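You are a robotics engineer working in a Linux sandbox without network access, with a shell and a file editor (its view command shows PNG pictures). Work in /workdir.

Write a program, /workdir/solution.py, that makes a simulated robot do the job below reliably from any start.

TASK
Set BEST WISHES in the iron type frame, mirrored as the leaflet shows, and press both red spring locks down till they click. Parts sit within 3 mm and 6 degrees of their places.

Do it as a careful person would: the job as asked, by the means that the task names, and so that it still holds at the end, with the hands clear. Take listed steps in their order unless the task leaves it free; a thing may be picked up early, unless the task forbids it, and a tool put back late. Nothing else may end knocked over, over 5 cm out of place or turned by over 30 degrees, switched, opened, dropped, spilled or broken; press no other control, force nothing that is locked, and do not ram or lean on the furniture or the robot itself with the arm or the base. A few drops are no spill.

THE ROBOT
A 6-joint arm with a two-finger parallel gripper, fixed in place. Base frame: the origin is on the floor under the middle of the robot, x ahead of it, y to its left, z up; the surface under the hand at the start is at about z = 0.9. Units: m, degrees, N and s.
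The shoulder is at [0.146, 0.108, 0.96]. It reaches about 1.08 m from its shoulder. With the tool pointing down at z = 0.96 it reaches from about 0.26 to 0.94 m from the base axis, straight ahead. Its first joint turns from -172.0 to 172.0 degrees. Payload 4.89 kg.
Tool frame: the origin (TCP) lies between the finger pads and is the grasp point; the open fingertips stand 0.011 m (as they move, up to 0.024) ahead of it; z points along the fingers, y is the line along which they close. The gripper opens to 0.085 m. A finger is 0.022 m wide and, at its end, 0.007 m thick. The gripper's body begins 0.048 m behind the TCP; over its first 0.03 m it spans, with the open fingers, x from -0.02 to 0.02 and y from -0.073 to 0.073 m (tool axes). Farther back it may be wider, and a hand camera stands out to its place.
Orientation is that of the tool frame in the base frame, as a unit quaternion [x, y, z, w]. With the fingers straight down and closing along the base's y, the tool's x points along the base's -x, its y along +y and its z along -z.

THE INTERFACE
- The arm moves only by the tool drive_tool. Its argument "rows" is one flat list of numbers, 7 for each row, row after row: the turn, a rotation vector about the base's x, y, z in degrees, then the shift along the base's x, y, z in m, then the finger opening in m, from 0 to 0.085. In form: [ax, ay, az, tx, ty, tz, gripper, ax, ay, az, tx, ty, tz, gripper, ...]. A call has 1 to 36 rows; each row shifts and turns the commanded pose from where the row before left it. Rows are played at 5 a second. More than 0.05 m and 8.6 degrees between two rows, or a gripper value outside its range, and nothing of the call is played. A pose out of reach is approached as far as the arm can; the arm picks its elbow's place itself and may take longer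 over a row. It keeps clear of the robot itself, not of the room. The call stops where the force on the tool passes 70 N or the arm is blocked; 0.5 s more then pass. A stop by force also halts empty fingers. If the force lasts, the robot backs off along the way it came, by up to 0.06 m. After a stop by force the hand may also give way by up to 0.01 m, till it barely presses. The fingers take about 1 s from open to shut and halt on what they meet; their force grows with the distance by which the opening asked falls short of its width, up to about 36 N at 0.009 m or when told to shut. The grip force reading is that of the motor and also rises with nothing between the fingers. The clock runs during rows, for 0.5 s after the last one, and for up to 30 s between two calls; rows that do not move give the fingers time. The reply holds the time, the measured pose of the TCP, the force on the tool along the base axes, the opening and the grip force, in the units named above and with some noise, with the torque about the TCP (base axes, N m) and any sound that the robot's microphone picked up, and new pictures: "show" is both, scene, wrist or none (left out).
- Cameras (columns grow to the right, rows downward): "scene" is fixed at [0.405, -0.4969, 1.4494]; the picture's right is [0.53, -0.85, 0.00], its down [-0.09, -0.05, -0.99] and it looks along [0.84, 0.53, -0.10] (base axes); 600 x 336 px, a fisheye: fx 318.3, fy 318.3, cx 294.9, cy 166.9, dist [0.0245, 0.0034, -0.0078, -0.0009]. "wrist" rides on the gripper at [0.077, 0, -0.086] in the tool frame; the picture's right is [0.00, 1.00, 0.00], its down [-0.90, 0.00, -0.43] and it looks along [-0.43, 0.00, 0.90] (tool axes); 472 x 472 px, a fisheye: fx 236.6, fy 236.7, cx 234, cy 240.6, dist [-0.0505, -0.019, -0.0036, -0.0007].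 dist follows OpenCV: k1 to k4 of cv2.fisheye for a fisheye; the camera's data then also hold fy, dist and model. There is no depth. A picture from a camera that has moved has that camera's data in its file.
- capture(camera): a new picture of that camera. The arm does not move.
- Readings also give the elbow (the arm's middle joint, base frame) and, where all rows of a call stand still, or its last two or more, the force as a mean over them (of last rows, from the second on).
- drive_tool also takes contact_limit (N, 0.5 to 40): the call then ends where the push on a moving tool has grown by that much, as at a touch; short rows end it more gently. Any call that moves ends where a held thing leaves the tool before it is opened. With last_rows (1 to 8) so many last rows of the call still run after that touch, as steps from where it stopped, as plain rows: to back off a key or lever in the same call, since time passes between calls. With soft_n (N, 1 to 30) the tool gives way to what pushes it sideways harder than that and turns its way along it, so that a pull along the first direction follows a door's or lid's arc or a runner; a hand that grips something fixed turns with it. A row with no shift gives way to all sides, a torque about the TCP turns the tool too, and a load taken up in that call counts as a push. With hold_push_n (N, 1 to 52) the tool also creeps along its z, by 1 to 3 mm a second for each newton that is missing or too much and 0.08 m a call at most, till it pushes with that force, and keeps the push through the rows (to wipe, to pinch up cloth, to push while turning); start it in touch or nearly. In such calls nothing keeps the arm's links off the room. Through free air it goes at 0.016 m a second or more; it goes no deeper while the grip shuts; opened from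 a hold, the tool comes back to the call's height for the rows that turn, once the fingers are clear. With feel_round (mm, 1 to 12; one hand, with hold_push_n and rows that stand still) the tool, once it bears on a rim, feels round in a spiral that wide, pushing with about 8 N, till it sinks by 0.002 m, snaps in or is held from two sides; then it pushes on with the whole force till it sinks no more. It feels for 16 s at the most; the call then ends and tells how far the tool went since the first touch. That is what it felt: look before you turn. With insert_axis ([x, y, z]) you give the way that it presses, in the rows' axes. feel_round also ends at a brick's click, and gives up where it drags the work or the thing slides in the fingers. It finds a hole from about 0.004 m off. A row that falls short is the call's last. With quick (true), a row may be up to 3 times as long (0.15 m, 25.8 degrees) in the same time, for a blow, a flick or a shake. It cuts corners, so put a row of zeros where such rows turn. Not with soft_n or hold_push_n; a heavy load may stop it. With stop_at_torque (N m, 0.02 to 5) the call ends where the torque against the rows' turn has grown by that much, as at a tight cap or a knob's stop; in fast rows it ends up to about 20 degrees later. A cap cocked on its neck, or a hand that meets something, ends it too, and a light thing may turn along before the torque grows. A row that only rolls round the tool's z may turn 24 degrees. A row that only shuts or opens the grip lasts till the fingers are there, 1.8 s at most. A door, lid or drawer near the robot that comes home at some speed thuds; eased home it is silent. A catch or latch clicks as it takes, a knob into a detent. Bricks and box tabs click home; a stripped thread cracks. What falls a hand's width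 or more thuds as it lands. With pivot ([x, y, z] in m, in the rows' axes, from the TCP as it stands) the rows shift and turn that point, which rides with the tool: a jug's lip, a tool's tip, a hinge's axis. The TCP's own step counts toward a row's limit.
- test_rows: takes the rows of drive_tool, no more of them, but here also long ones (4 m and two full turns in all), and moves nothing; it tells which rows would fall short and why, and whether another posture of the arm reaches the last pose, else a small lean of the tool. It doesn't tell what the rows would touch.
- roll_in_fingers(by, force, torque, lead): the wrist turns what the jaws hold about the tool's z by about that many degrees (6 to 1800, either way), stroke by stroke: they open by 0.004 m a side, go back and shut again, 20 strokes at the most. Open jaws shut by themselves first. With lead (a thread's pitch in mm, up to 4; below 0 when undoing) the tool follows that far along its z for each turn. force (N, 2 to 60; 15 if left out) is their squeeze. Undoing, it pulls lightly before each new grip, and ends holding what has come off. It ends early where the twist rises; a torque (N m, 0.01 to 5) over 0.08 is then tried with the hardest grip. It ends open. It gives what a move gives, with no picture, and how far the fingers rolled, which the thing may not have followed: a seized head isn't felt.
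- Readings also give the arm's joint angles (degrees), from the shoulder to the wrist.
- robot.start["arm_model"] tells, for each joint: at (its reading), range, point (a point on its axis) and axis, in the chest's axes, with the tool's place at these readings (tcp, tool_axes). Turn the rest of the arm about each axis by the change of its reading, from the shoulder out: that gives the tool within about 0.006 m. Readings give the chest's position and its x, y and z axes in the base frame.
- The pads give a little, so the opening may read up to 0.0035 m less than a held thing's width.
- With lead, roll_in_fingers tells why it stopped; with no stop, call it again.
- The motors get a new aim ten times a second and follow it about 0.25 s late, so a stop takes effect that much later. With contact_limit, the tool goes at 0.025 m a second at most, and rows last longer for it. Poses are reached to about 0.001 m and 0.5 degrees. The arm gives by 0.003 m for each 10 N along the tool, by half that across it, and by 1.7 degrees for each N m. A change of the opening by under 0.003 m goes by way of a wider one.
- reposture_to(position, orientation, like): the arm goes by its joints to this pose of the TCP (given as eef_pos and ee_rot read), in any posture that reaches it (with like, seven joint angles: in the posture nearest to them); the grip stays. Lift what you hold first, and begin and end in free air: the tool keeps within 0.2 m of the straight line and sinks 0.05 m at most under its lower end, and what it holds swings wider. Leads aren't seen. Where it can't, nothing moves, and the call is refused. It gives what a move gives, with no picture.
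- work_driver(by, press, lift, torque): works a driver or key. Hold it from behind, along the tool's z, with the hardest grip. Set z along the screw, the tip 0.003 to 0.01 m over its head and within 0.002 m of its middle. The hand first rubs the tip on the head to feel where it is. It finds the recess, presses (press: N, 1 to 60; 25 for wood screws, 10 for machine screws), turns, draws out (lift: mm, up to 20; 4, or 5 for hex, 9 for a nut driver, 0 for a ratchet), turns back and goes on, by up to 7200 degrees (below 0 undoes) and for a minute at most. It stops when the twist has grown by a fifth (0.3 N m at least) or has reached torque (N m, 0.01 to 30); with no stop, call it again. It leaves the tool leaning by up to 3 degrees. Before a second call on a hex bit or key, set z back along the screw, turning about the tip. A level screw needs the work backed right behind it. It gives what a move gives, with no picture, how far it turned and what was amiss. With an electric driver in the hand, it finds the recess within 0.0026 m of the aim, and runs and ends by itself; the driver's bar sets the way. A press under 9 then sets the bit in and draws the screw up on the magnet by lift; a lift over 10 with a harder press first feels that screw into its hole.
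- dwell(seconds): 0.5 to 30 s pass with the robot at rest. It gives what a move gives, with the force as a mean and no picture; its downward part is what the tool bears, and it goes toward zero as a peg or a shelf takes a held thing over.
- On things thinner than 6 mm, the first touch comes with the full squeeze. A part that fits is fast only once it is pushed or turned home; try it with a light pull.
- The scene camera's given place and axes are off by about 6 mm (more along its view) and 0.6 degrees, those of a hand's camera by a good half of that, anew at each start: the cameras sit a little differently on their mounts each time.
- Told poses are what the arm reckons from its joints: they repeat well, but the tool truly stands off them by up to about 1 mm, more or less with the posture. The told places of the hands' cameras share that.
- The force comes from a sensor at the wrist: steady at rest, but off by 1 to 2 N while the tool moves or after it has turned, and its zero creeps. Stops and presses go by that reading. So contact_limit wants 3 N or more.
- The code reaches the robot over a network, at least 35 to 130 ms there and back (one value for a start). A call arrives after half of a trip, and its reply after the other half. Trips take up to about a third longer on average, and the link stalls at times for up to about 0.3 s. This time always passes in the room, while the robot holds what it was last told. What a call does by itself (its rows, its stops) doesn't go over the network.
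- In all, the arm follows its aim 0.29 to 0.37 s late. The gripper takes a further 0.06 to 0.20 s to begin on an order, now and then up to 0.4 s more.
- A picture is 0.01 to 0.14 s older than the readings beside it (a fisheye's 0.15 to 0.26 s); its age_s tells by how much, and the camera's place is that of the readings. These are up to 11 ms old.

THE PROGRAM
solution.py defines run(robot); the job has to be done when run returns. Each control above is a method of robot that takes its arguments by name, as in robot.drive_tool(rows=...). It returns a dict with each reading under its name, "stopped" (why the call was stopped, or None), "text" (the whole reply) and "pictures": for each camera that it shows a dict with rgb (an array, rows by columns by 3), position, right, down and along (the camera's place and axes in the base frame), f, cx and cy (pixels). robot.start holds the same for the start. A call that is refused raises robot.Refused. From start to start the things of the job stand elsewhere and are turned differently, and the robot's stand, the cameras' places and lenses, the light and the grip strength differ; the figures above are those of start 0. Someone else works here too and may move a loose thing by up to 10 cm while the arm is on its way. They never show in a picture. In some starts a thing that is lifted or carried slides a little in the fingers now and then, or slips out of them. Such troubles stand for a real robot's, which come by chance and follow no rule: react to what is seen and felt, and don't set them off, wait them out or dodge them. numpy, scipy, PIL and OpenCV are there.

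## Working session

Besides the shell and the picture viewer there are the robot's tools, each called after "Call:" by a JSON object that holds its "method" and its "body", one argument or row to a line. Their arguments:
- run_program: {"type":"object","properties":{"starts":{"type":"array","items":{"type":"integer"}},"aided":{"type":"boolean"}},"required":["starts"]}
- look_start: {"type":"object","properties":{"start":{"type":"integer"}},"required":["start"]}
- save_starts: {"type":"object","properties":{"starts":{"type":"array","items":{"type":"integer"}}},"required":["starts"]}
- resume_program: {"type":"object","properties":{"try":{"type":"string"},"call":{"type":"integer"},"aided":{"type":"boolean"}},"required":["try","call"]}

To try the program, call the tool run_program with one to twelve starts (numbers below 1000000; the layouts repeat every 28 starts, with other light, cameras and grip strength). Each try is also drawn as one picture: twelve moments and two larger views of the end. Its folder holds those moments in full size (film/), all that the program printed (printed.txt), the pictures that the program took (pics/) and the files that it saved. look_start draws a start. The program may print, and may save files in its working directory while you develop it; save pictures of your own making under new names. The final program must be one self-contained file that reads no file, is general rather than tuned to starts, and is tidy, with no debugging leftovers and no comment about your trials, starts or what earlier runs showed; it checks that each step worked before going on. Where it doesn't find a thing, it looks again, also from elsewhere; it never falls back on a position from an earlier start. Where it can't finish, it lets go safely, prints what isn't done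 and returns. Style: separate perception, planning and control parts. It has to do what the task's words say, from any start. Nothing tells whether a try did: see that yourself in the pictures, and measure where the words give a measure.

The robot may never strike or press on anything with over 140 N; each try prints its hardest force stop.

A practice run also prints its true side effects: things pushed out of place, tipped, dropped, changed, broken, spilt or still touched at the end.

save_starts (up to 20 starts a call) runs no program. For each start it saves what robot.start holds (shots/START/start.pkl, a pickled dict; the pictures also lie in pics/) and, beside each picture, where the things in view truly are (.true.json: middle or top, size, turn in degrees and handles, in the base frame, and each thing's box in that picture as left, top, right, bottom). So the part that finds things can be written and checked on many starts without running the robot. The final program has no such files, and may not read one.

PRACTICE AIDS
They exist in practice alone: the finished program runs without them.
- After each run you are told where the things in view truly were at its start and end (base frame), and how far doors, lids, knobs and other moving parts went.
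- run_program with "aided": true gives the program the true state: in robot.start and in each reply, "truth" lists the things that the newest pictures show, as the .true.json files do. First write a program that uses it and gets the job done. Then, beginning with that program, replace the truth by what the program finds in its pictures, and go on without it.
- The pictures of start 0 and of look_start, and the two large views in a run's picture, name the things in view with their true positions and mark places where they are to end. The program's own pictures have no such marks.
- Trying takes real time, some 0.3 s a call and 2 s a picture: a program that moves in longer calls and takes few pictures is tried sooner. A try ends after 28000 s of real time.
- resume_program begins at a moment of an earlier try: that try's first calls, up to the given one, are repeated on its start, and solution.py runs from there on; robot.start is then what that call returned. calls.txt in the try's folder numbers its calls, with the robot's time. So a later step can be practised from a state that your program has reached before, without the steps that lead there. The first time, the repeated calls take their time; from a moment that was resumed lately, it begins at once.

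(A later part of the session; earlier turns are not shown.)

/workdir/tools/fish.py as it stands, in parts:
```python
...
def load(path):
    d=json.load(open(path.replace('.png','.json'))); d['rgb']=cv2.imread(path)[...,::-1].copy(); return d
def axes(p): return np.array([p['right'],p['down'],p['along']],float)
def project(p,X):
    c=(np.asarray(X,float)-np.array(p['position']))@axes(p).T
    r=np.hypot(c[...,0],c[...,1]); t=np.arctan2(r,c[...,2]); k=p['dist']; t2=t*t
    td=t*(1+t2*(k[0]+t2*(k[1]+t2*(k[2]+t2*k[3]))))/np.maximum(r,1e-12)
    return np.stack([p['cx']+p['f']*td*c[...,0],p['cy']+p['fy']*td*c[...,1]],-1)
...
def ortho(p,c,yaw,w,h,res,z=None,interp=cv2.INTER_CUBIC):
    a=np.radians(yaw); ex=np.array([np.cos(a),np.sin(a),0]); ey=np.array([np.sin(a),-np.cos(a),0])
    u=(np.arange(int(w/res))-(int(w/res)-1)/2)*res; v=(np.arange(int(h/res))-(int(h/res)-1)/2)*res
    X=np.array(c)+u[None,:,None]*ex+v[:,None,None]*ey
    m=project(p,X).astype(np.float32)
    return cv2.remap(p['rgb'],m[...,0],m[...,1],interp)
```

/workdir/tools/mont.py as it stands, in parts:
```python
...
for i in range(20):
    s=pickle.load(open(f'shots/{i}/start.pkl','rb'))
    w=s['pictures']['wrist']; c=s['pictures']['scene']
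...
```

View /workdir/v/a.png

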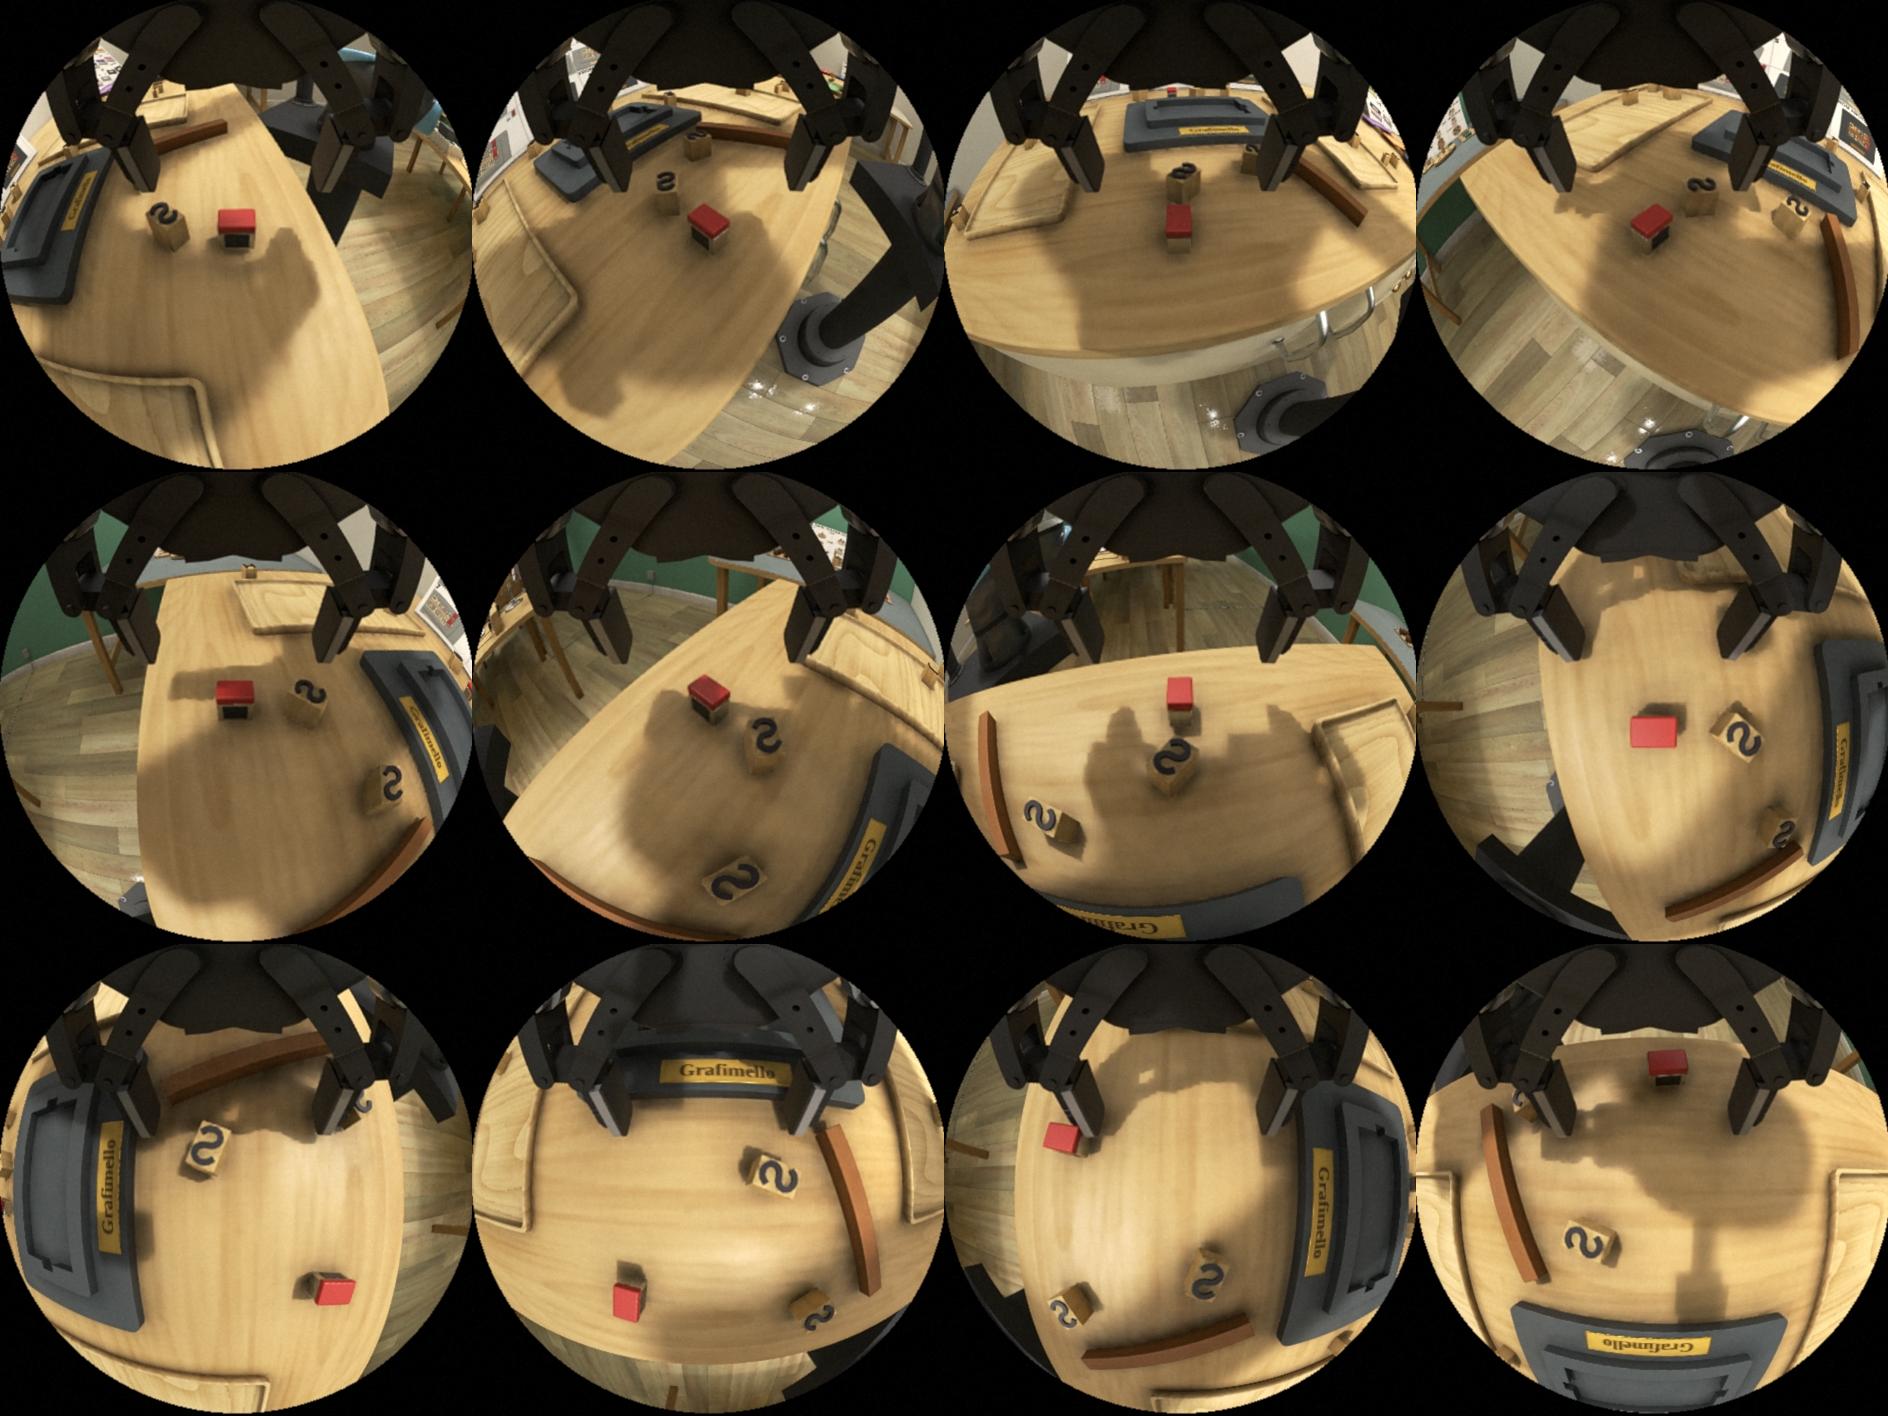

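```bash
cd /workdir; python3 - <<'E'
import pickle,numpy as np,cv2
L=pickle.load(open('runs/004_start18/log.pkl','rb'))
def crop(i,u,v,r=36):
    im=L[i]['pictures']['wrist']['rgb'][::-1,::-1,::-1]
    c=cv2.resize(im[v-r:v+r,u-r:u+r],(300,300),interpolation=cv2.INTER_LANCZOS4)
    return (255*(c/255.)**0.7).astype(np.uint8)
a=[crop(11,236,230),crop(12,236,230),crop(13,236,230),crop(14,236,230),crop(15,236,230),crop(16,236,226)]
b=[crop(17,236,226),crop(18,236,258),crop(11,168,225),crop(16,292,272),crop(17,228,292),crop(15,310,228)]
c=[crop(18,322,263),crop(19,206,205),crop(20,300,232),crop(21,263,332),crop(22,172,298),crop(16,260,410)]
cv2.imwrite('v/a.png',np.vstack([np.hstack(x) for x in (a,b,c)]))
E
```

```text
(no output)
```

View /workdir/v/a.png

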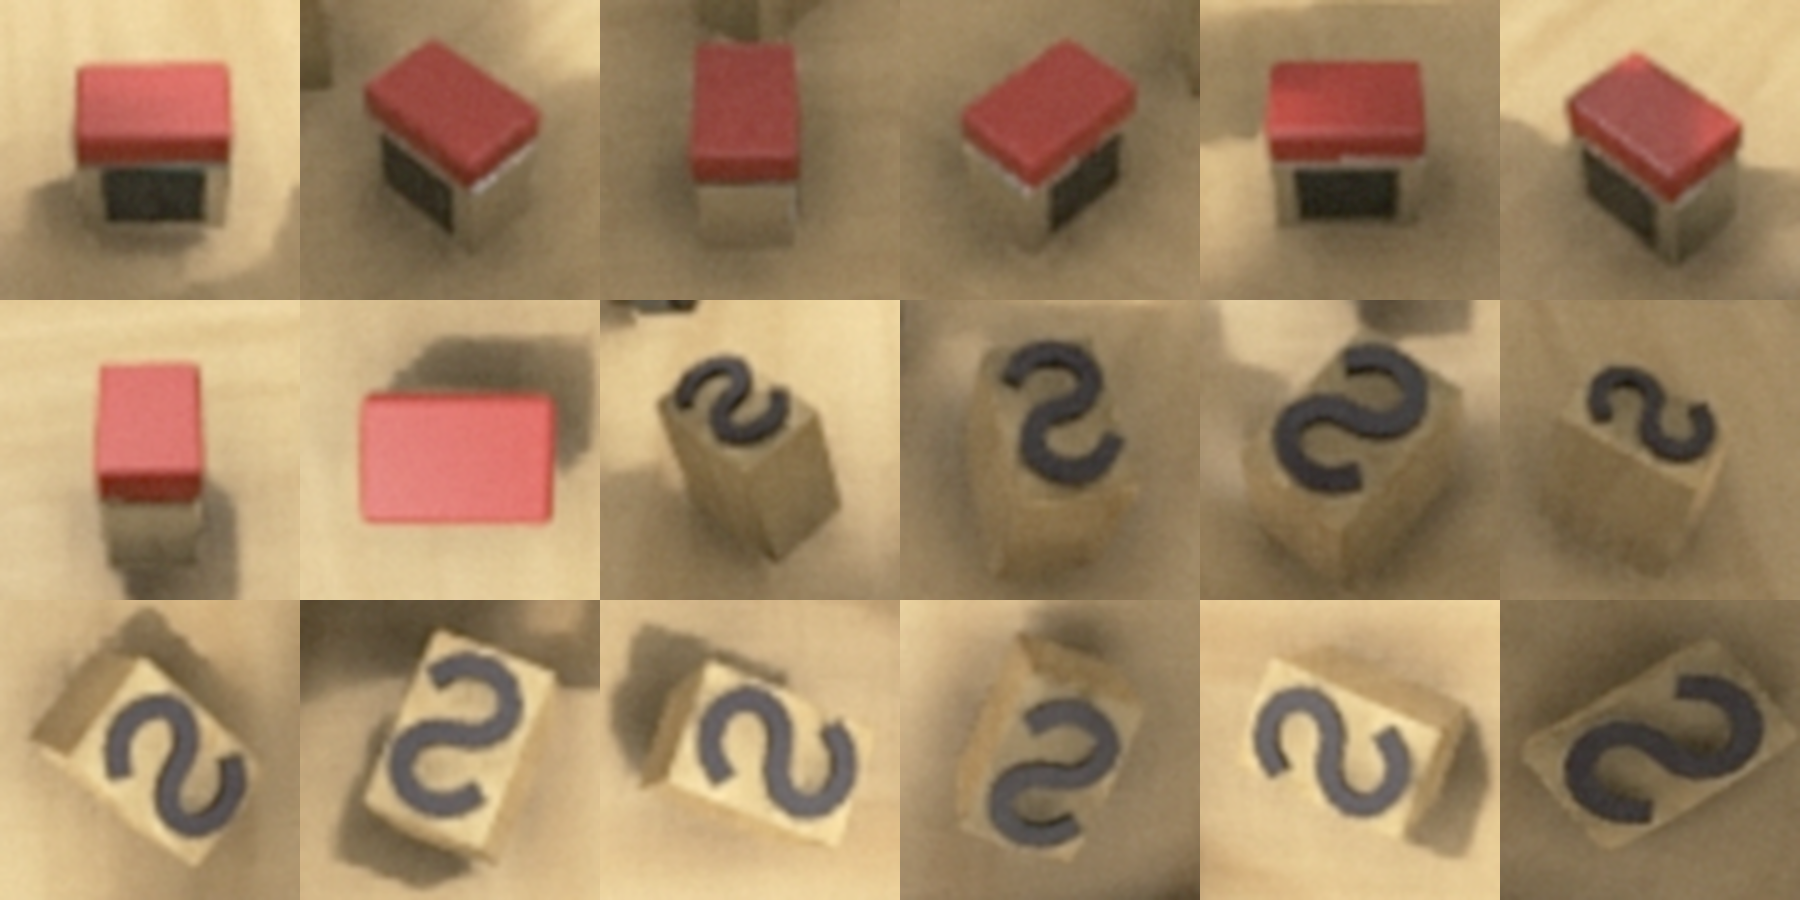

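```bash
cd /workdir; python3 - <<'E'
import sys; sys.path.insert(0,'tools')
from fish import *
import pickle
L=pickle.load(open('runs/004_start18/log.pkl','rb'))
ims=[]
for i in (0,2,4,6):
    p=L[i]['pictures']['wrist']
    o=ortho(p,[0.612,-0.145,0.923],-135,0.22,0.16,0.00025)
    o=(255*(o/255.)**0.6).astype(np.uint8)
    for x in range(-110,111,10): cv2.line(o,(440+4*x,0),(440+4*x,12 if x else 640),(255,0,0),1)
    for y in range(-80,81,10): cv2.line(o,(0,320+4*y),(12 if y else 880,320+4*y),(255,0,0),1)
    ims.append(o[...,::-1])
cv2.imwrite('v/a.png',np.vstack([np.hstack(ims[:2]),np.hstack(ims[2:])]))
from scipy.spatial.transform import Rotation as Rot
for l in L[:12]:
    p=l['pictures']['wrist']; R=Rot.from_quat(l['ee_rot']).as_matrix()
    print(((np.array(p['position'])-l['eef_pos'])@R).round(4), (axes(p)@R).round(4).ravel())
E
```

```text
[ 0.0764 -0.     -0.086 ] [-5.000e-04  1.000e+00  9.000e-04 -9.028e-01 -0.000e+00 -4.300e-01
 -4.300e-01 -1.000e-03  9.029e-01]
[ 0.0768 -0.     -0.0859] [ 7.000e-04  1.000e+00  1.500e-03 -9.020e-01  1.300e-03 -4.316e-01
 -4.316e-01 -1.000e-03  9.020e-01]
[ 0.0766 -0.0006 -0.0856] [ 5.000e-04  1.000e+00  5.000e-04 -9.025e-01  7.000e-04 -4.308e-01
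 -4.308e-01 -2.000e-04  9.024e-01]
[ 0.0772 -0.0004 -0.0858] [-5.000e-04  1.000e+00  1.000e-03 -9.023e-01 -0.000e+00 -4.312e-01
 -4.312e-01 -1.000e-03  9.023e-01]
[ 0.0773 -0.0001 -0.0857] [-1.300e-03  1.000e+00  2.000e-04 -9.029e-01 -1.300e-03 -4.298e-01
 -4.298e-01 -8.000e-04  9.030e-01]
[ 0.0769  0.0004 -0.086 ] [-8.000e-04  1.000e+00  5.000e-04 -9.030e-01 -6.000e-04 -4.298e-01
 -4.298e-01 -8.000e-04  9.030e-01]
[ 0.0766  0.0004 -0.0856] [-4.000e-04  1.000e+00 -5.000e-04 -9.027e-01 -6.000e-04 -4.301e-01
 -4.301e-01  3.000e-04  9.028e-01]
[ 0.0773 -0.0003 -0.0859] [-7.000e-04  1.000e+00  9.000e-04 -9.036e-01 -0.000e+00 -4.283e-01
 -4.284e-01 -1.200e-03  9.036e-01]
[ 0.0771  0.0001 -0.0857] [ 4.000e-04  1.000e+00  9.000e-04 -9.037e-01  7.000e-04 -4.283e-01
 -4.282e-01 -7.000e-04  9.036e-01]
[ 0.0766 -0.0001 -0.0857] [-7.000e-04  1.000e+00  1.100e-03 -9.031e-01 -1.000e-04 -4.295e-01
 -4.295e-01 -1.200e-03  9.031e-01]
[ 0.0767 -0.     -0.0855] [-4.000e-04  1.000e+00 -8.000e-04 -9.021e-01 -7.000e-04 -4.316e-01
 -4.316e-01  5.000e-04  9.021e-01]
[ 0.0767 -0.0001 -0.0856] [ 1.000e-04  9.999e-01 -7.000e-04 -9.023e-01 -1.000e-04 -4.311e-01
 -4.311e-01  8.000e-04  9.023e-01]
```

View /workdir/v/a.png

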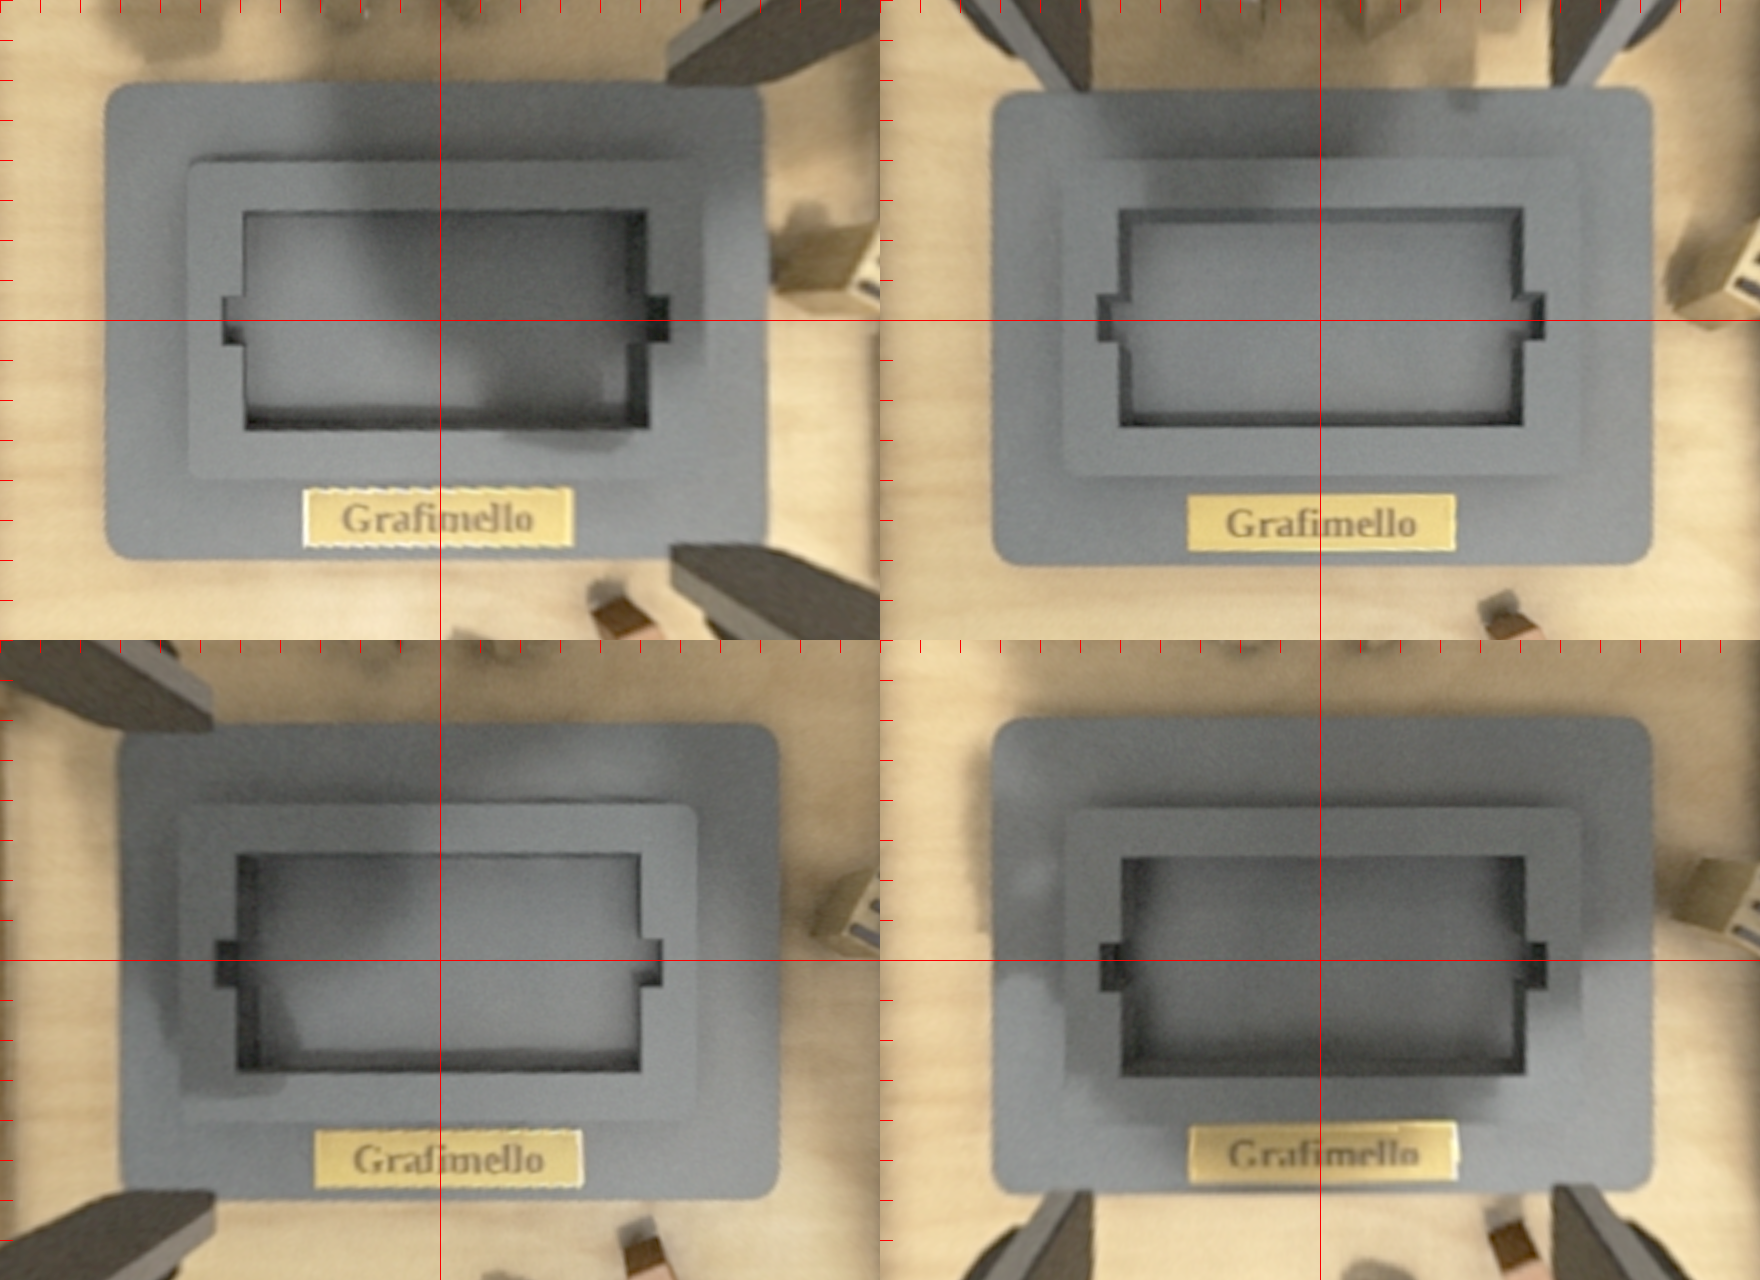

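```bash
cd /workdir; cat > tools/bundle.py <<'E'
import sys; sys.path.insert(0,'tools')
from fish import *
import pickle
from scipy.spatial.transform import Rotation as Rot
from scipy.optimize import least_squares
from scipy.ndimage import map_coordinates, gaussian_filter1d
L=pickle.load(open('runs/004_start18/log.pkl','rb'))[:11]
A0=np.array([[0,1,0],[-0.9026,0,-0.4304],[-0.4304,0,0.9026]]); T0=np.array([0.0769,0,-0.0858])
names='tx ty tz rx ry rz x y z yaw oa ob pa pb na nb oh f cx cy'.split()
x0=np.array([0,0,0,0,0,0,612,-145,900,-135,90,65,50.7,27.4,56.2,6.2,13,0,0,0.])
def cam(l,x,mode,d=None):
    p=dict(l['pictures']['wrist']); A=axes(p); R=A.T@A0
    if mode=='cam': t=np.array(p['position'])-R@T0
    else: t=np.array(l['eef_pos'])
    if d is not None: t=t+d[:3]/1000; R=Rot.from_rotvec(d[3:6],degrees=True).as_matrix()@R
    p['position']=t+R@(T0+x[:3]/1000); A=(R@Rot.from_rotvec(x[3:6],degrees=True).as_matrix()@A0.T).T
    p['right'],p['down'],p['along']=A; p['f']+=x[17];p['fy']+=x[17];p['cx']+=x[18];p['cy']+=x[19]
    return p
def model(x):
    oa,ob,pa,pb,na,nb,oh=x[10:17]; P=[];N=[];K=[]
    def seg(a,b,z,n,k,m):
        for t in np.linspace(0,1,m): P.append([a[0]+(b[0]-a[0])*t,a[1]+(b[1]-a[1])*t,z]);N.append([*n,0]);K.append(k)
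    for s in (-1,1):
        seg((-78,s*ob),(78,s*ob),oh,(0,s),0,30); seg((s*oa,-54),(s*oa,54),oh,(s,0),0,22)
        seg((-47,s*pb),(47,s*pb),23,(0,s),1,24)
        for u in (-1,1):
            seg((s*pa,u*9),(s*pa,u*24),23,(s,0),1,6); seg((s*52.5,u*nb),(s*54.5,u*nb),23,(0,u),1,2)
        seg((s*na,-4),(s*na,4),23,(s,0),1,4)
    R=Rot.from_euler('z',x[9],degrees=True).as_matrix()
    return (np.array(P)@R.T+x[6:9])/1000,np.array(N)@R.T,np.array(K)
def measure(l,x,mode,rng):
    p=cam(l,x,mode); P,N,K=model(x); uv=project(p,P); Tn=np.cross(N,[0,0,1]); t=project(p,P+Tn*1e-4)-uv; t/=np.linalg.norm(t,axis=1)[:,None]
    n=np.stack([t[:,1],-t[:,0]],1); n*=np.sign(((project(p,P+N*1e-4)-uv)*n).sum(1))[:,None]
    im=p['rgb'].astype(float); F=[(im[...,0]-im[...,2]),im.mean(2)]
    s=np.arange(-rng,rng+.01,.25); out=np.zeros(len(P)); w=np.zeros(len(P))
    for k in (0,1):
        pr=0
        for o in (-1.5,-.5,.5,1.5):
            q=uv[:,None]+s[None,:,None]*n[:,None]+o*t[:,None]; pr=pr+map_coordinates(F[k],[q[...,1],q[...,0]],order=3,mode='nearest')/4
        g=gaussian_filter1d(pr,2.5,axis=1,order=1,mode='nearest')*4; i=np.clip(g.argmax(1),1,len(s)-2); r=np.arange(len(P))
        a,b,c=g[r,i-1],g[r,i],g[r,i+1]; d=s[i]+.25*np.clip(.5*(a-c)/(a-2*b+c-1e-9),-1,1)
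        out[K==k]=d[K==k]; w[K==k]=(b>6)[K==k]
    facing=((p['position']-P)*N).sum(1)
    w[(K==0)&(facing>-0.003)]=0; w[(K==1)&(facing>-0.012)]=0
    return uv+out[:,None]*n,n,w,K
def fit(free,mode,perview=False,views=L):
    x=x0.copy(); idx=[names.index(f) for f in free.split()]
    for rng in (6,3,2):
        M=[measure(l,x,mode,rng) for l in views]
        def res(v):
            y=x.copy(); y[idx]=v[:len(idx)]; P=model(y)[0]; D=v[len(idx):].reshape(-1,6)
            r=[((project(cam(l,y,mode,D[i] if perview else None),P)-m[0])*m[1]).sum(1)[m[2]>0] for i,(l,m) in enumerate(zip(views,M))]
            return np.concatenate(r+[(D*[2,2,2,10,10,10]).ravel()])
        o=least_squares(res,np.r_[x[idx],np.zeros(6*len(views)*perview)],loss='cauchy',f_scale=0.4); x[idx]=o.x[:len(idx)]
    print(mode,perview,'mad px %.3f'%np.median(abs(o.fun)),{n:round(float(x[i]),2) for n,i in zip(free.split(),idx)})
    if perview: print(o.x[len(idx):].reshape(-1,6).round(2))
    return x
if __name__=='__main__':
    b='tx ty tz rx ry rz x y z yaw pa pb na nb oh'
    for mode in ('cam','eef'):
        fit(b,mode); fit(b+' oa ob',mode); fit(b+' oa ob f cx cy',mode)
    fit(b+' oa ob','cam',True)
E
time python3 tools/bundle.py
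```

```text
cam False mad px 0.136 {'tx': 1.53, 'ty': -0.75, 'tz': -0.54, 'rx': -0.29, 'ry': -0.04, 'rz': 0.51, 'x': 611.3, 'y': -145.11, 'z': 898.72, 'yaw': -135.39, 'pa': 51.45, 'pb': 28.04, 'na': 56.84, 'nb': 6.39, 'oh': 13.46}
cam False mad px 0.125 {'tx': 0.81, 'ty': -0.78, 'tz': 2.05, 'rx': -0.3, 'ry': -0.06, 'rz': 0.45, 'x': 611.32, 'y': -145.11, 'z': 898.81, 'yaw': -135.32, 'pa': 50.42, 'pb': 27.5, 'na': 55.71, 'nb': 6.24, 'oh': 13.79, 'oa': 88.14, 'ob': 63.64}
cam False mad px 0.125 {'tx': 0.82, 'ty': -0.79, 'tz': 2.06, 'rx': -0.38, 'ry': 0.01, 'rz': 0.41, 'x': 611.32, 'y': -145.11, 'z': 898.8, 'yaw': -135.31, 'pa': 50.48, 'pb': 27.53, 'na': 55.78, 'nb': 6.25, 'oh': 13.82, 'oa': 88.25, 'ob': 63.71, 'f': -0.27, 'cx': 0.33, 'cy': -0.31}
eef False mad px 0.162 {'tx': 1.07, 'ty': -1.52, 'tz': -0.71, 'rx': -0.36, 'ry': 0.07, 'rz': -0.22, 'x': 611.52, 'y': -144.81, 'z': 899.15, 'yaw': -134.67, 'pa': 51.3, 'pb': 27.95, 'na': 56.67, 'nb': 6.24, 'oh': 13.16}
eef False mad px 0.159 {'tx': 1.24, 'ty': -1.51, 'tz': -1.36, 'rx': -0.36, 'ry': 0.08, 'rz': -0.22, 'x': 611.52, 'y': -144.81, 'z': 899.14, 'yaw': -134.67, 'pa': 51.55, 'pb': 28.09, 'na': 56.94, 'nb': 6.28, 'oh': 13.08, 'oa': 90.46, 'ob': 65.34}
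eef False mad px 0.156 {'tx': 1.14, 'ty': -1.51, 'tz': -1.31, 'rx': -0.52, 'ry': -0.16, 'rz': -0.29, 'x': 611.52, 'y': -144.81, 'z': 899.18, 'yaw': -134.66, 'pa': 51.38, 'pb': 28.0, 'na': 56.76, 'nb': 6.26, 'oh': 12.94, 'oa': 90.24, 'ob': 65.19, 'f': 0.5, 'cx': 0.69, 'cy': 1.12}
cam True mad px 0.090 {'tx': 0.83, 'ty': -1.17, 'tz': 0.39, 'rx': -0.35, 'ry': 0.09, 'rz': 0.2, 'x': 611.29, 'y': -145.12, 'z': 898.97, 'yaw': -135.09, 'pa': 50.94, 'pb': 27.75, 'na': 56.28, 'nb': 6.23, 'oh': 13.14, 'oa': 89.4, 'ob': 64.56}
[[ 0.02 -0.07 -0.19  0.02  0.   -0.03]
 [-0.01 -0.04  0.    0.01  0.    0.  ]
 [-0.07  0.14  0.05  0.01  0.02  0.01]
 [-0.08  0.08 -0.03  0.01  0.01 -0.  ]
 [-0.1   0.1  -0.02  0.01 -0.01  0.02]
 [ 0.06 -0.12  0.01  0.01 -0.02  0.01]
 [ 0.15 -0.34  0.03  0.09  0.01  0.  ]
 [ 0.1   0.33  0.07  0.01 -0.02  0.01]
 [ 0.26  0.25  0.   -0.01  0.13 -0.01]
 [-0.04 -0.06  0.12  0.01 -0.02 -0.01]
 [-0.26 -0.16 -0.11  0.   -0.01 -0.01]]
real	0m32.011s
user	0m47.187s
sys	0m0.203s
```

```bash
cd /workdir; python3 - <<'E'
import sys; sys.path.insert(0,'tools')
from fish import *
import pickle
from scipy.spatial.transform import Rotation as Rot
ims=[]
for i in range(20):
    s=pickle.load(open(f'shots/{i}/start.pkl','rb')); p=s['pictures']['scene']
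    t=np.array(s['eef_pos']); uv=project(p,t+[0,0,0.1]); d=t-p['position']
    if 30<uv[0]<570 and 30<uv[1]<320 and np.linalg.norm(d)<0.8 and d@p['along']>0:
        # plane through the tool's axis, along base x
        u=np.arange(-160,160,0.75)/1000; v=np.arange(300,-30,-0.75)/1000
        X=t+u[None,:,None]*np.array([-1,0,0])+v[:,None,None]*np.array([0,0,1])
        m=project(p,X).astype(np.float32); o=cv2.remap(p['rgb'],m[...,0],m[...,1],cv2.INTER_CUBIC)
        o=(255*(o/255.)**0.55).astype(np.uint8)
        for k in range(-150,151,50): cv2.line(o,(int((k+160)/.75),0),(int((k+160)/.75),440),(255,0,0),1)
        for k in range(0,301,50): cv2.line(o,(0,int((300-k)/.75)),(430,int((300-k)/.75)),(255,0,0),1)
        cv2.putText(o,f'{i} az {np.degrees(np.arctan2(d[1],d[0])):.0f}',(5,20),0,.6,(255,255,0),2)
        if abs(d[1])>abs(d[0]): ims.append(o[...,::-1])
print(len(ims))
ims=(ims+ims)[:4]
cv2.imwrite('v/a.png',np.hstack(ims))
E
```

```text
8
```

View /workdir/v/a.png

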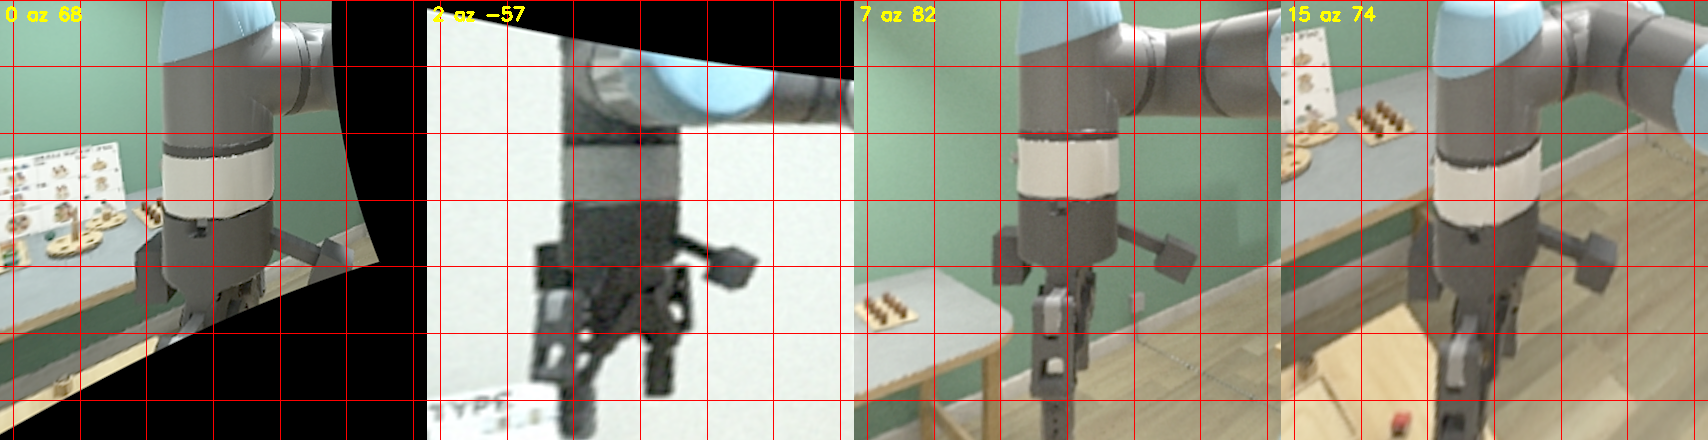

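```bash
cd /workdir; python3 - <<'E'
import sys; sys.path.insert(0,'tools')
from fish import *
import pickle
ims=[]
for i in range(20):
    s=pickle.load(open(f'shots/{i}/start.pkl','rb')); p=s['pictures']['wrist']
    o=ortho(p,[0.6,-0.15,0.913],-135,1.1,0.7,0.003,interp=cv2.INTER_LINEAR).astype(float)+4
    warm=np.log(o[...,0]/o[...,2]); red=np.log(o[...,0]/o[...,1])
    w=np.clip((warm+0.4)*160,0,255).astype(np.uint8)
    ims.append(cv2.applyColorMap(w,cv2.COLORMAP_TURBO))
    print(i,np.percentile(warm[80:160,100:260],[3,50,80]).round(2),np.percentile(red[80:160,100:260],[3,50,80]).round(2),np.percentile(o[80:160,100:260,0],[3,50,95]).round(2))
cv2.imwrite('v/a.png',np.vstack([np.hstack(ims[r*5:r*5+5]) for r in range(4)]))
E
```

```text
0 [-0.1   0.42  0.5 ] [-0.08  0.11  0.12] [ 63. 248. 259.]
1 [-0.04  0.54  0.62] [-0.09  0.13  0.17] [ 27. 129. 236.]
2 [-0.12  0.48  0.56] [-0.1   0.11  0.15] [ 43. 169. 216.]
3 [-0.12  0.48  0.54] [-0.11  0.12  0.14] [ 42. 192. 229.]
4 [-0.07  0.45  0.53] [-0.05  0.13  0.16] [ 47. 215. 239.]
5 [0.02 0.59 0.69] [-0.02  0.16  0.22] [ 27. 180. 234.]
6 [0.12 0.49 0.57] [0.   0.14 0.18] [ 25. 167. 218.]
7 [-0.1   0.49  0.57] [-0.09  0.11  0.16] [ 53. 195. 235.]
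8 [-0.07  0.52  0.6 ] [-0.05  0.17  0.21] [ 41. 156. 211.]
9 [-0.02  0.46  0.59] [-0.06  0.1   0.17] [ 31. 194. 259.]
10 [0.17 0.55 0.65] [0.04 0.14 0.18] [ 20. 196. 245.]
11 [-0.01  0.53  0.64] [-0.04  0.15  0.2 ] [ 25. 189. 238.]
12 [-0.17  0.29  0.41] [-0.1   0.08  0.11] [ 24. 236. 259.]
13 [0.07 0.38 0.53] [-0.09  0.12  0.15] [ 12.  53. 234.]
14 [0.15 0.51 0.56] [0.05 0.17 0.2 ] [ 62. 153. 228.]
15 [-0.08  0.49  0.56] [-0.07  0.12  0.15] [ 57. 214. 235.]
16 [0.21 0.53 0.58] [0.02 0.13 0.16] [ 69. 142. 237.]
17 [-0.06  0.53  0.61] [-0.07  0.14  0.19] [ 55. 198. 255.]
18 [-0.03  0.56  0.63] [-0.04  0.17  0.21] [ 69. 189. 258.]
19 [-0.02  0.61  0.66] [-0.05  0.19  0.21] [ 50. 151. 230.]
```

View /workdir/v/a.png

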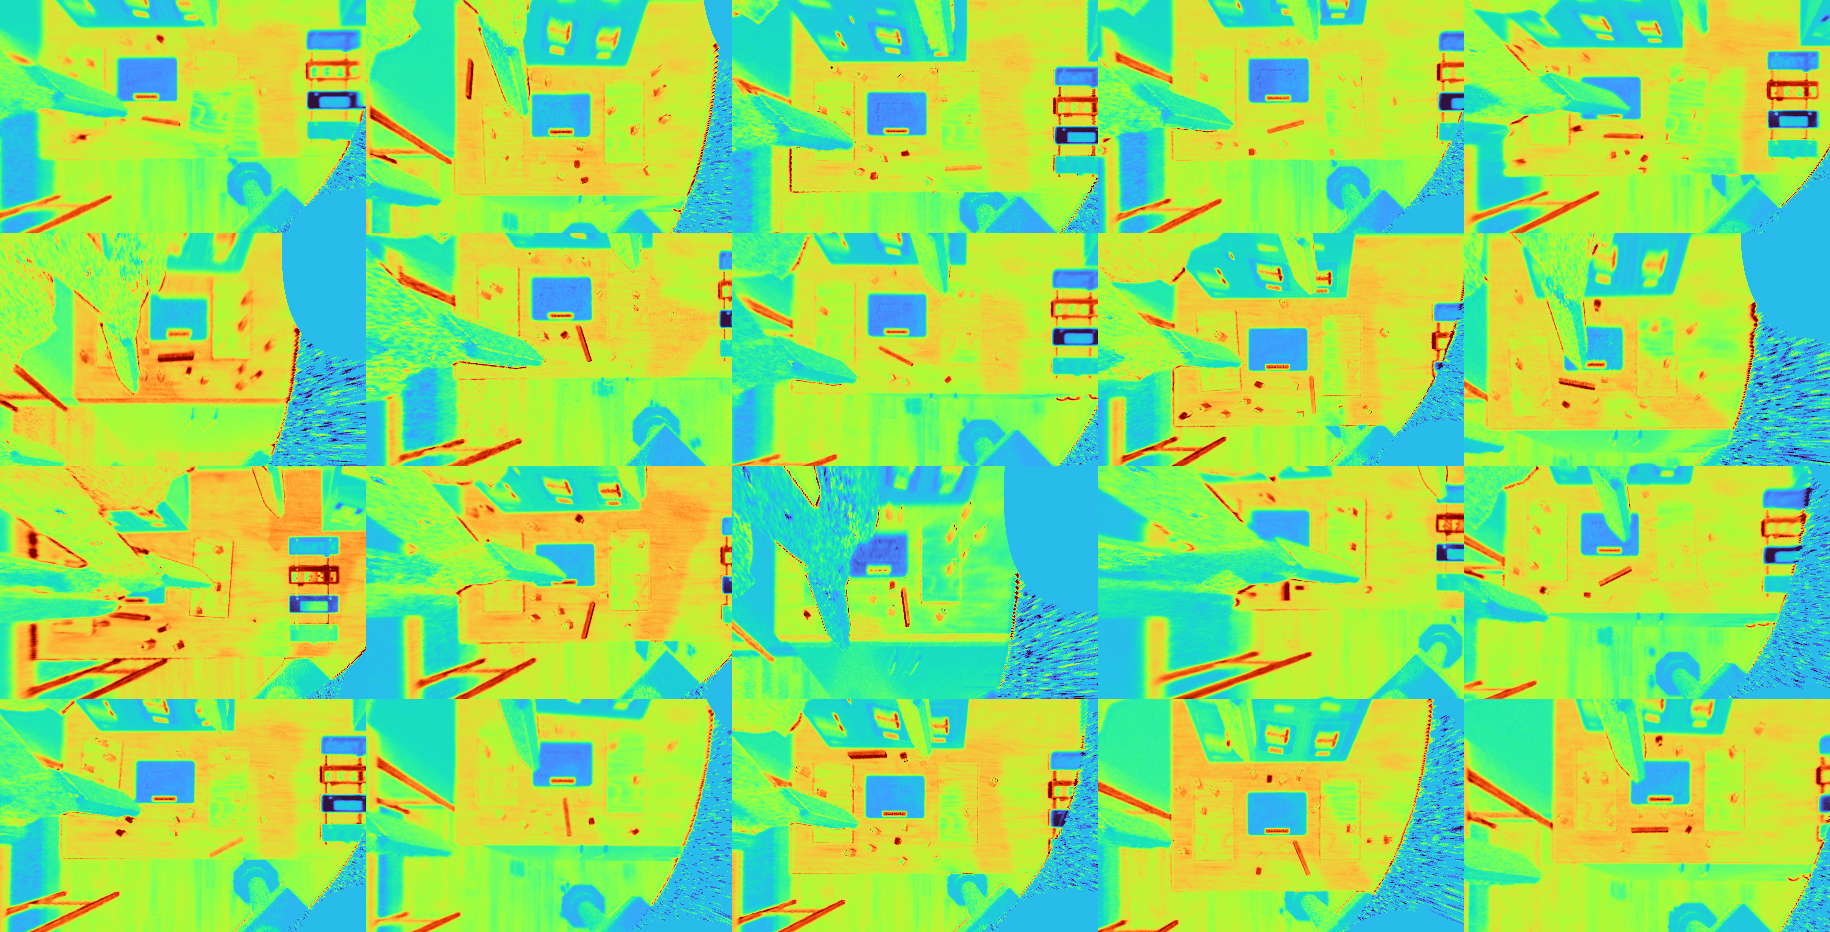

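```bash
cd /workdir; python3 - <<'E'
import sys; sys.path.insert(0,'tools')
from fish import *
import pickle
from scipy.spatial.transform import Rotation as Rot
A0=np.array([[0,1,0],[-0.9026,0,-0.4304],[-0.4304,0,0.9026]]); T0=np.array([0.0769,0,-0.0858])
np.set_printoptions(suppress=True,linewidth=200)
L=pickle.load(open('runs/004_start18/log.pkl','rb'))+[pickle.load(open(f'shots/{i}/start.pkl','rb')) for i in range(20)]
for l in L:
    p=l['pictures']['wrist']; R=axes(p).T@A0; Rq=Rot.from_quat(l['ee_rot']).as_matrix()
    d=np.array(p['position'])-R@T0-l['eef_pos']
    print(l['eef_pos'],'base',(d*1000).round(1),'tool',(d@R*1000).round(1),'rot',Rot.from_matrix(Rq.T@R).as_rotvec(degrees=True).round(2))
E
```

```text
[0.5836, -0.1741, 0.967] base [-0.4 -0.2  0.2] tool [-0.4 -0.1 -0.2] rot [0.05 0.03 0.03]
[0.6125, -0.1861, 0.9673] base [-0.1 -0.2  0.2] tool [-0.2 -0.1 -0.2] rot [ 0.08 -0.08 -0.04]
[0.641, -0.1742, 0.9675] base [-0.2 -0.7 -0.1] tool [-0.4 -0.6  0.1] rot [ 0.03 -0.02 -0.03]
[0.6532, -0.1449, 0.9666] base [-0.3 -0.5  0.1] tool [ 0.3 -0.5 -0.1] rot [ 0.06 -0.05  0.03]
[0.6412, -0.1164, 0.9676] base [-0.2 -0.5 -0.2] tool [ 0.5 -0.2  0.2] rot [0.01 0.04 0.08]
[0.612, -0.1043, 0.9673] base [-0.3 -0.1  0.1] tool [ 0.1  0.3 -0.1] rot [0.03 0.04 0.05]
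[0.5836, -0.1159, 0.9674] base [-0.4 -0.1 -0.2] tool [-0.3  0.4  0.2] rot [-0.03  0.02  0.02]
[0.6222, -0.1343, 0.9914] base [-0.1 -0.7 -0.3] tool [ 0.6 -0.4  0.1] rot [0.06 0.13 0.03]
[0.6518, -0.1057, 0.966] base [-0.4 -0.3 -0.1] tool [0.4 0.1 0.2] rot [ 0.05  0.14 -0.02]
[0.6226, -0.155, 0.9908] base [-0.  -0.4 -0.1] tool [-0.2 -0.3  0.2] rot [0.06 0.06 0.04]
[0.6501, -0.1837, 0.9661] base [ 0.2 -0.2 -0.3] tool [-0.3  0.   0.2] rot [-0.04 -0.07  0.02]
[0.5206, 0.0113, 0.9496] base [-0.3 -0.2 -0.1] tool [-0.3  0.   0.1] rot [-0.04 -0.04 -0.01]
[0.5266, 0.0081, 0.9496] base [-0.4 -0.1 -0.1] tool [-0.2 -0.4  0.2] rot [ 0.02 -0.01  0.05]
[0.5327, 0.0091, 0.9493] base [-0.1 -0.4  0.1] tool [-0.3 -0.3 -0. ] rot [0.03 0.01 0.01]
[0.5368, 0.0153, 0.9501] base [-0.2 -0.4  0. ] tool [ 0.1 -0.4 -0.1] rot [ 0.01 -0.05  0.03]
[0.5356, 0.0216, 0.9499] base [-0.2 -0.2 -0.1] tool [ 0.3 -0.1  0.1] rot [ 0.01  0.01 -0.07]
[0.5293, 0.0253, 0.9497] base [-0.2 -0.4 -0. ] tool [ 0.4  0.1 -0.1] rot [ 0.    0.02 -0.08]
[0.5233, 0.0245, 0.9499] base [-0.1 -0.5 -0.1] tool [ 0.4  0.4 -0. ] rot [-0.    0.08 -0.09]
[0.5648, 0.0449, 0.9118] base [ 0.3 -0.   0.1] tool [-0.1 -0.2 -0.1] rot [0.06 0.   0.02]
[0.4976, -0.0863, 0.9167] base [-0.5 -0.6 -0. ] tool [-0.8  0.1 -0.3] rot [ 0.02  0.03 -0.  ]
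[0.5681, -0.0831, 0.9156] base [-0.1 -0.7 -0.1] tool [-0.4 -0.5 -0.1] rot [0.04 0.04 0.03]
[0.5707, -0.0131, 0.9171] base [-0.  -0.2 -0.2] tool [ 0.  -0.1  0.2] rot [ 0.04 -0.    0.01]
[0.4976, -0.0128, 0.9171] base [-0.4 -0.3 -0. ] tool [-0.1  0.4  0. ] rot [-0.03  0.07 -0.03]
[0.5415, -0.0747, 1.0498] base [-0.1 -0.6 -0.2] tool [-0.4 -0.5  0.2] rot [ 0.07 -0.06 -0.06]
[0.5415, -0.0747, 1.0498] base [-0.1 -0.6 -0.2] tool [-0.4 -0.5  0.2] rot [ 0.07 -0.06 -0.06]
[0.5415, -0.0747, 1.0497] base [-0.1 -0.6 -0.1] tool [-0.4 -0.5  0.1] rot [ 0.07 -0.06 -0.06]
[0.5415, -0.0747, 1.0498] base [-0.1 -0.6 -0.2] tool [-0.4 -0.5  0.2] rot [ 0.07 -0.06 -0.06]
[0.5415, -0.0747, 1.0497] base [-0.1 -0.6 -0.1] tool [-0.4 -0.5  0.1] rot [ 0.07 -0.06 -0.06]
[0.5415, -0.0747, 1.0498] base [-0.1 -0.6 -0.2] tool [-0.4 -0.5  0.2] rot [ 0.07 -0.06 -0.06]
[0.5235, -0.2005, 1.1837] base [ 0.1 -0.4 -0. ] tool [-0.1 -0.4  0. ] rot [ 0.07 -0.05 -0.04]
[0.4462, 0.0811, 1.2115] base [-0.2  0.4 -0.3] tool [0.2 0.4 0.3] rot [-0.01 -0.01 -0.08]
[0.4538, -0.1382, 1.2425] base [ 0.2 -0.7  0. ] tool [-0.2 -0.7 -0. ] rot [-0.02 -0.02  0.02]
[0.5066, -0.1909, 1.1792] base [-0.2  0.2 -0.2] tool [0.2 0.2 0.2] rot [0.1  0.09 0.03]
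[0.4828, -0.2844, 1.1713] base [ 0.5 -0.5 -0.1] tool [-0.5 -0.5  0.1] rot [ 0.03 -0.01  0.06]
[0.4669, 0.1953, 1.1571] base [ 0.3 -0.1 -0.1] tool [-0.3 -0.1  0.1] rot [ 0.01 -0.04 -0.09]
[0.3707, -0.3009, 1.23] base [-0.1  0.4 -0.2] tool [0.1 0.4 0.2] rot [-0.01 -0.13 -0.02]
[0.4551, -0.1347, 1.2337] base [-0.7 -0.1 -0.3] tool [ 0.7 -0.1  0.3] rot [-0.03  0.03  0.13]
[0.5153, -0.1922, 1.1489] base [ 0.9  0.1 -0.1] tool [-0.9  0.1  0.1] rot [ 0.    0.01 -0.02]
[0.5227, 0.2024, 1.1802] base [ 0.6 -0.2  0. ] tool [-0.6 -0.2 -0. ] rot [ 0.   -0.01 -0.02]
[0.4082, -0.3551, 1.1428] base [-1.5  0.2 -0.8] tool [1.5 0.2 0.8] rot [0.03 0.02 0.05]
[0.4239, -0.3462, 1.1787] base [-1.1  0.2 -0.4] tool [1.1 0.2 0.4] rot [-0.02 -0.03  0.04]
[0.4508, 0.2936, 1.1819] base [-0.2 -0.  -0.5] tool [ 0.2 -0.   0.4] rot [-0.07  0.01 -0.03]
[0.2566, -0.4988, 1.1921] base [-0.4 -0.4 -0.2] tool [ 0.4 -0.4  0.2] rot [-0.01 -0.02  0.05]
[0.5588, -0.0344, 1.1936] base [ 0.5  0.2 -0. ] tool [-0.5  0.2  0. ] rot [-0.07 -0.01  0.02]
[0.517, -0.2357, 1.1992] base [ 0.3  0.3 -0. ] tool [-0.3  0.3  0. ] rot [0.04 0.07 0.1 ]
[0.5465, -0.0429, 1.1783] base [ 0.   0.1 -0. ] tool [-0.   0.1  0. ] rot [ 0.08  0.03 -0.02]
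[0.5392, -0.1521, 1.146] base [-0.  -0.9 -0.3] tool [ 0.  -0.9  0.3] rot [-0.03  0.14 -0.07]
[0.5942, -0.0326, 1.1855] base [-0.3 -0.3 -0.2] tool [ 0.3 -0.3  0.2] rot [-0.01  0.05 -0.05]
[0.4737, -0.0165, 1.246] base [ 0.7 -0.4 -0.1] tool [-0.7 -0.4  0.1] rot [-0.04  0.01  0.06]
```

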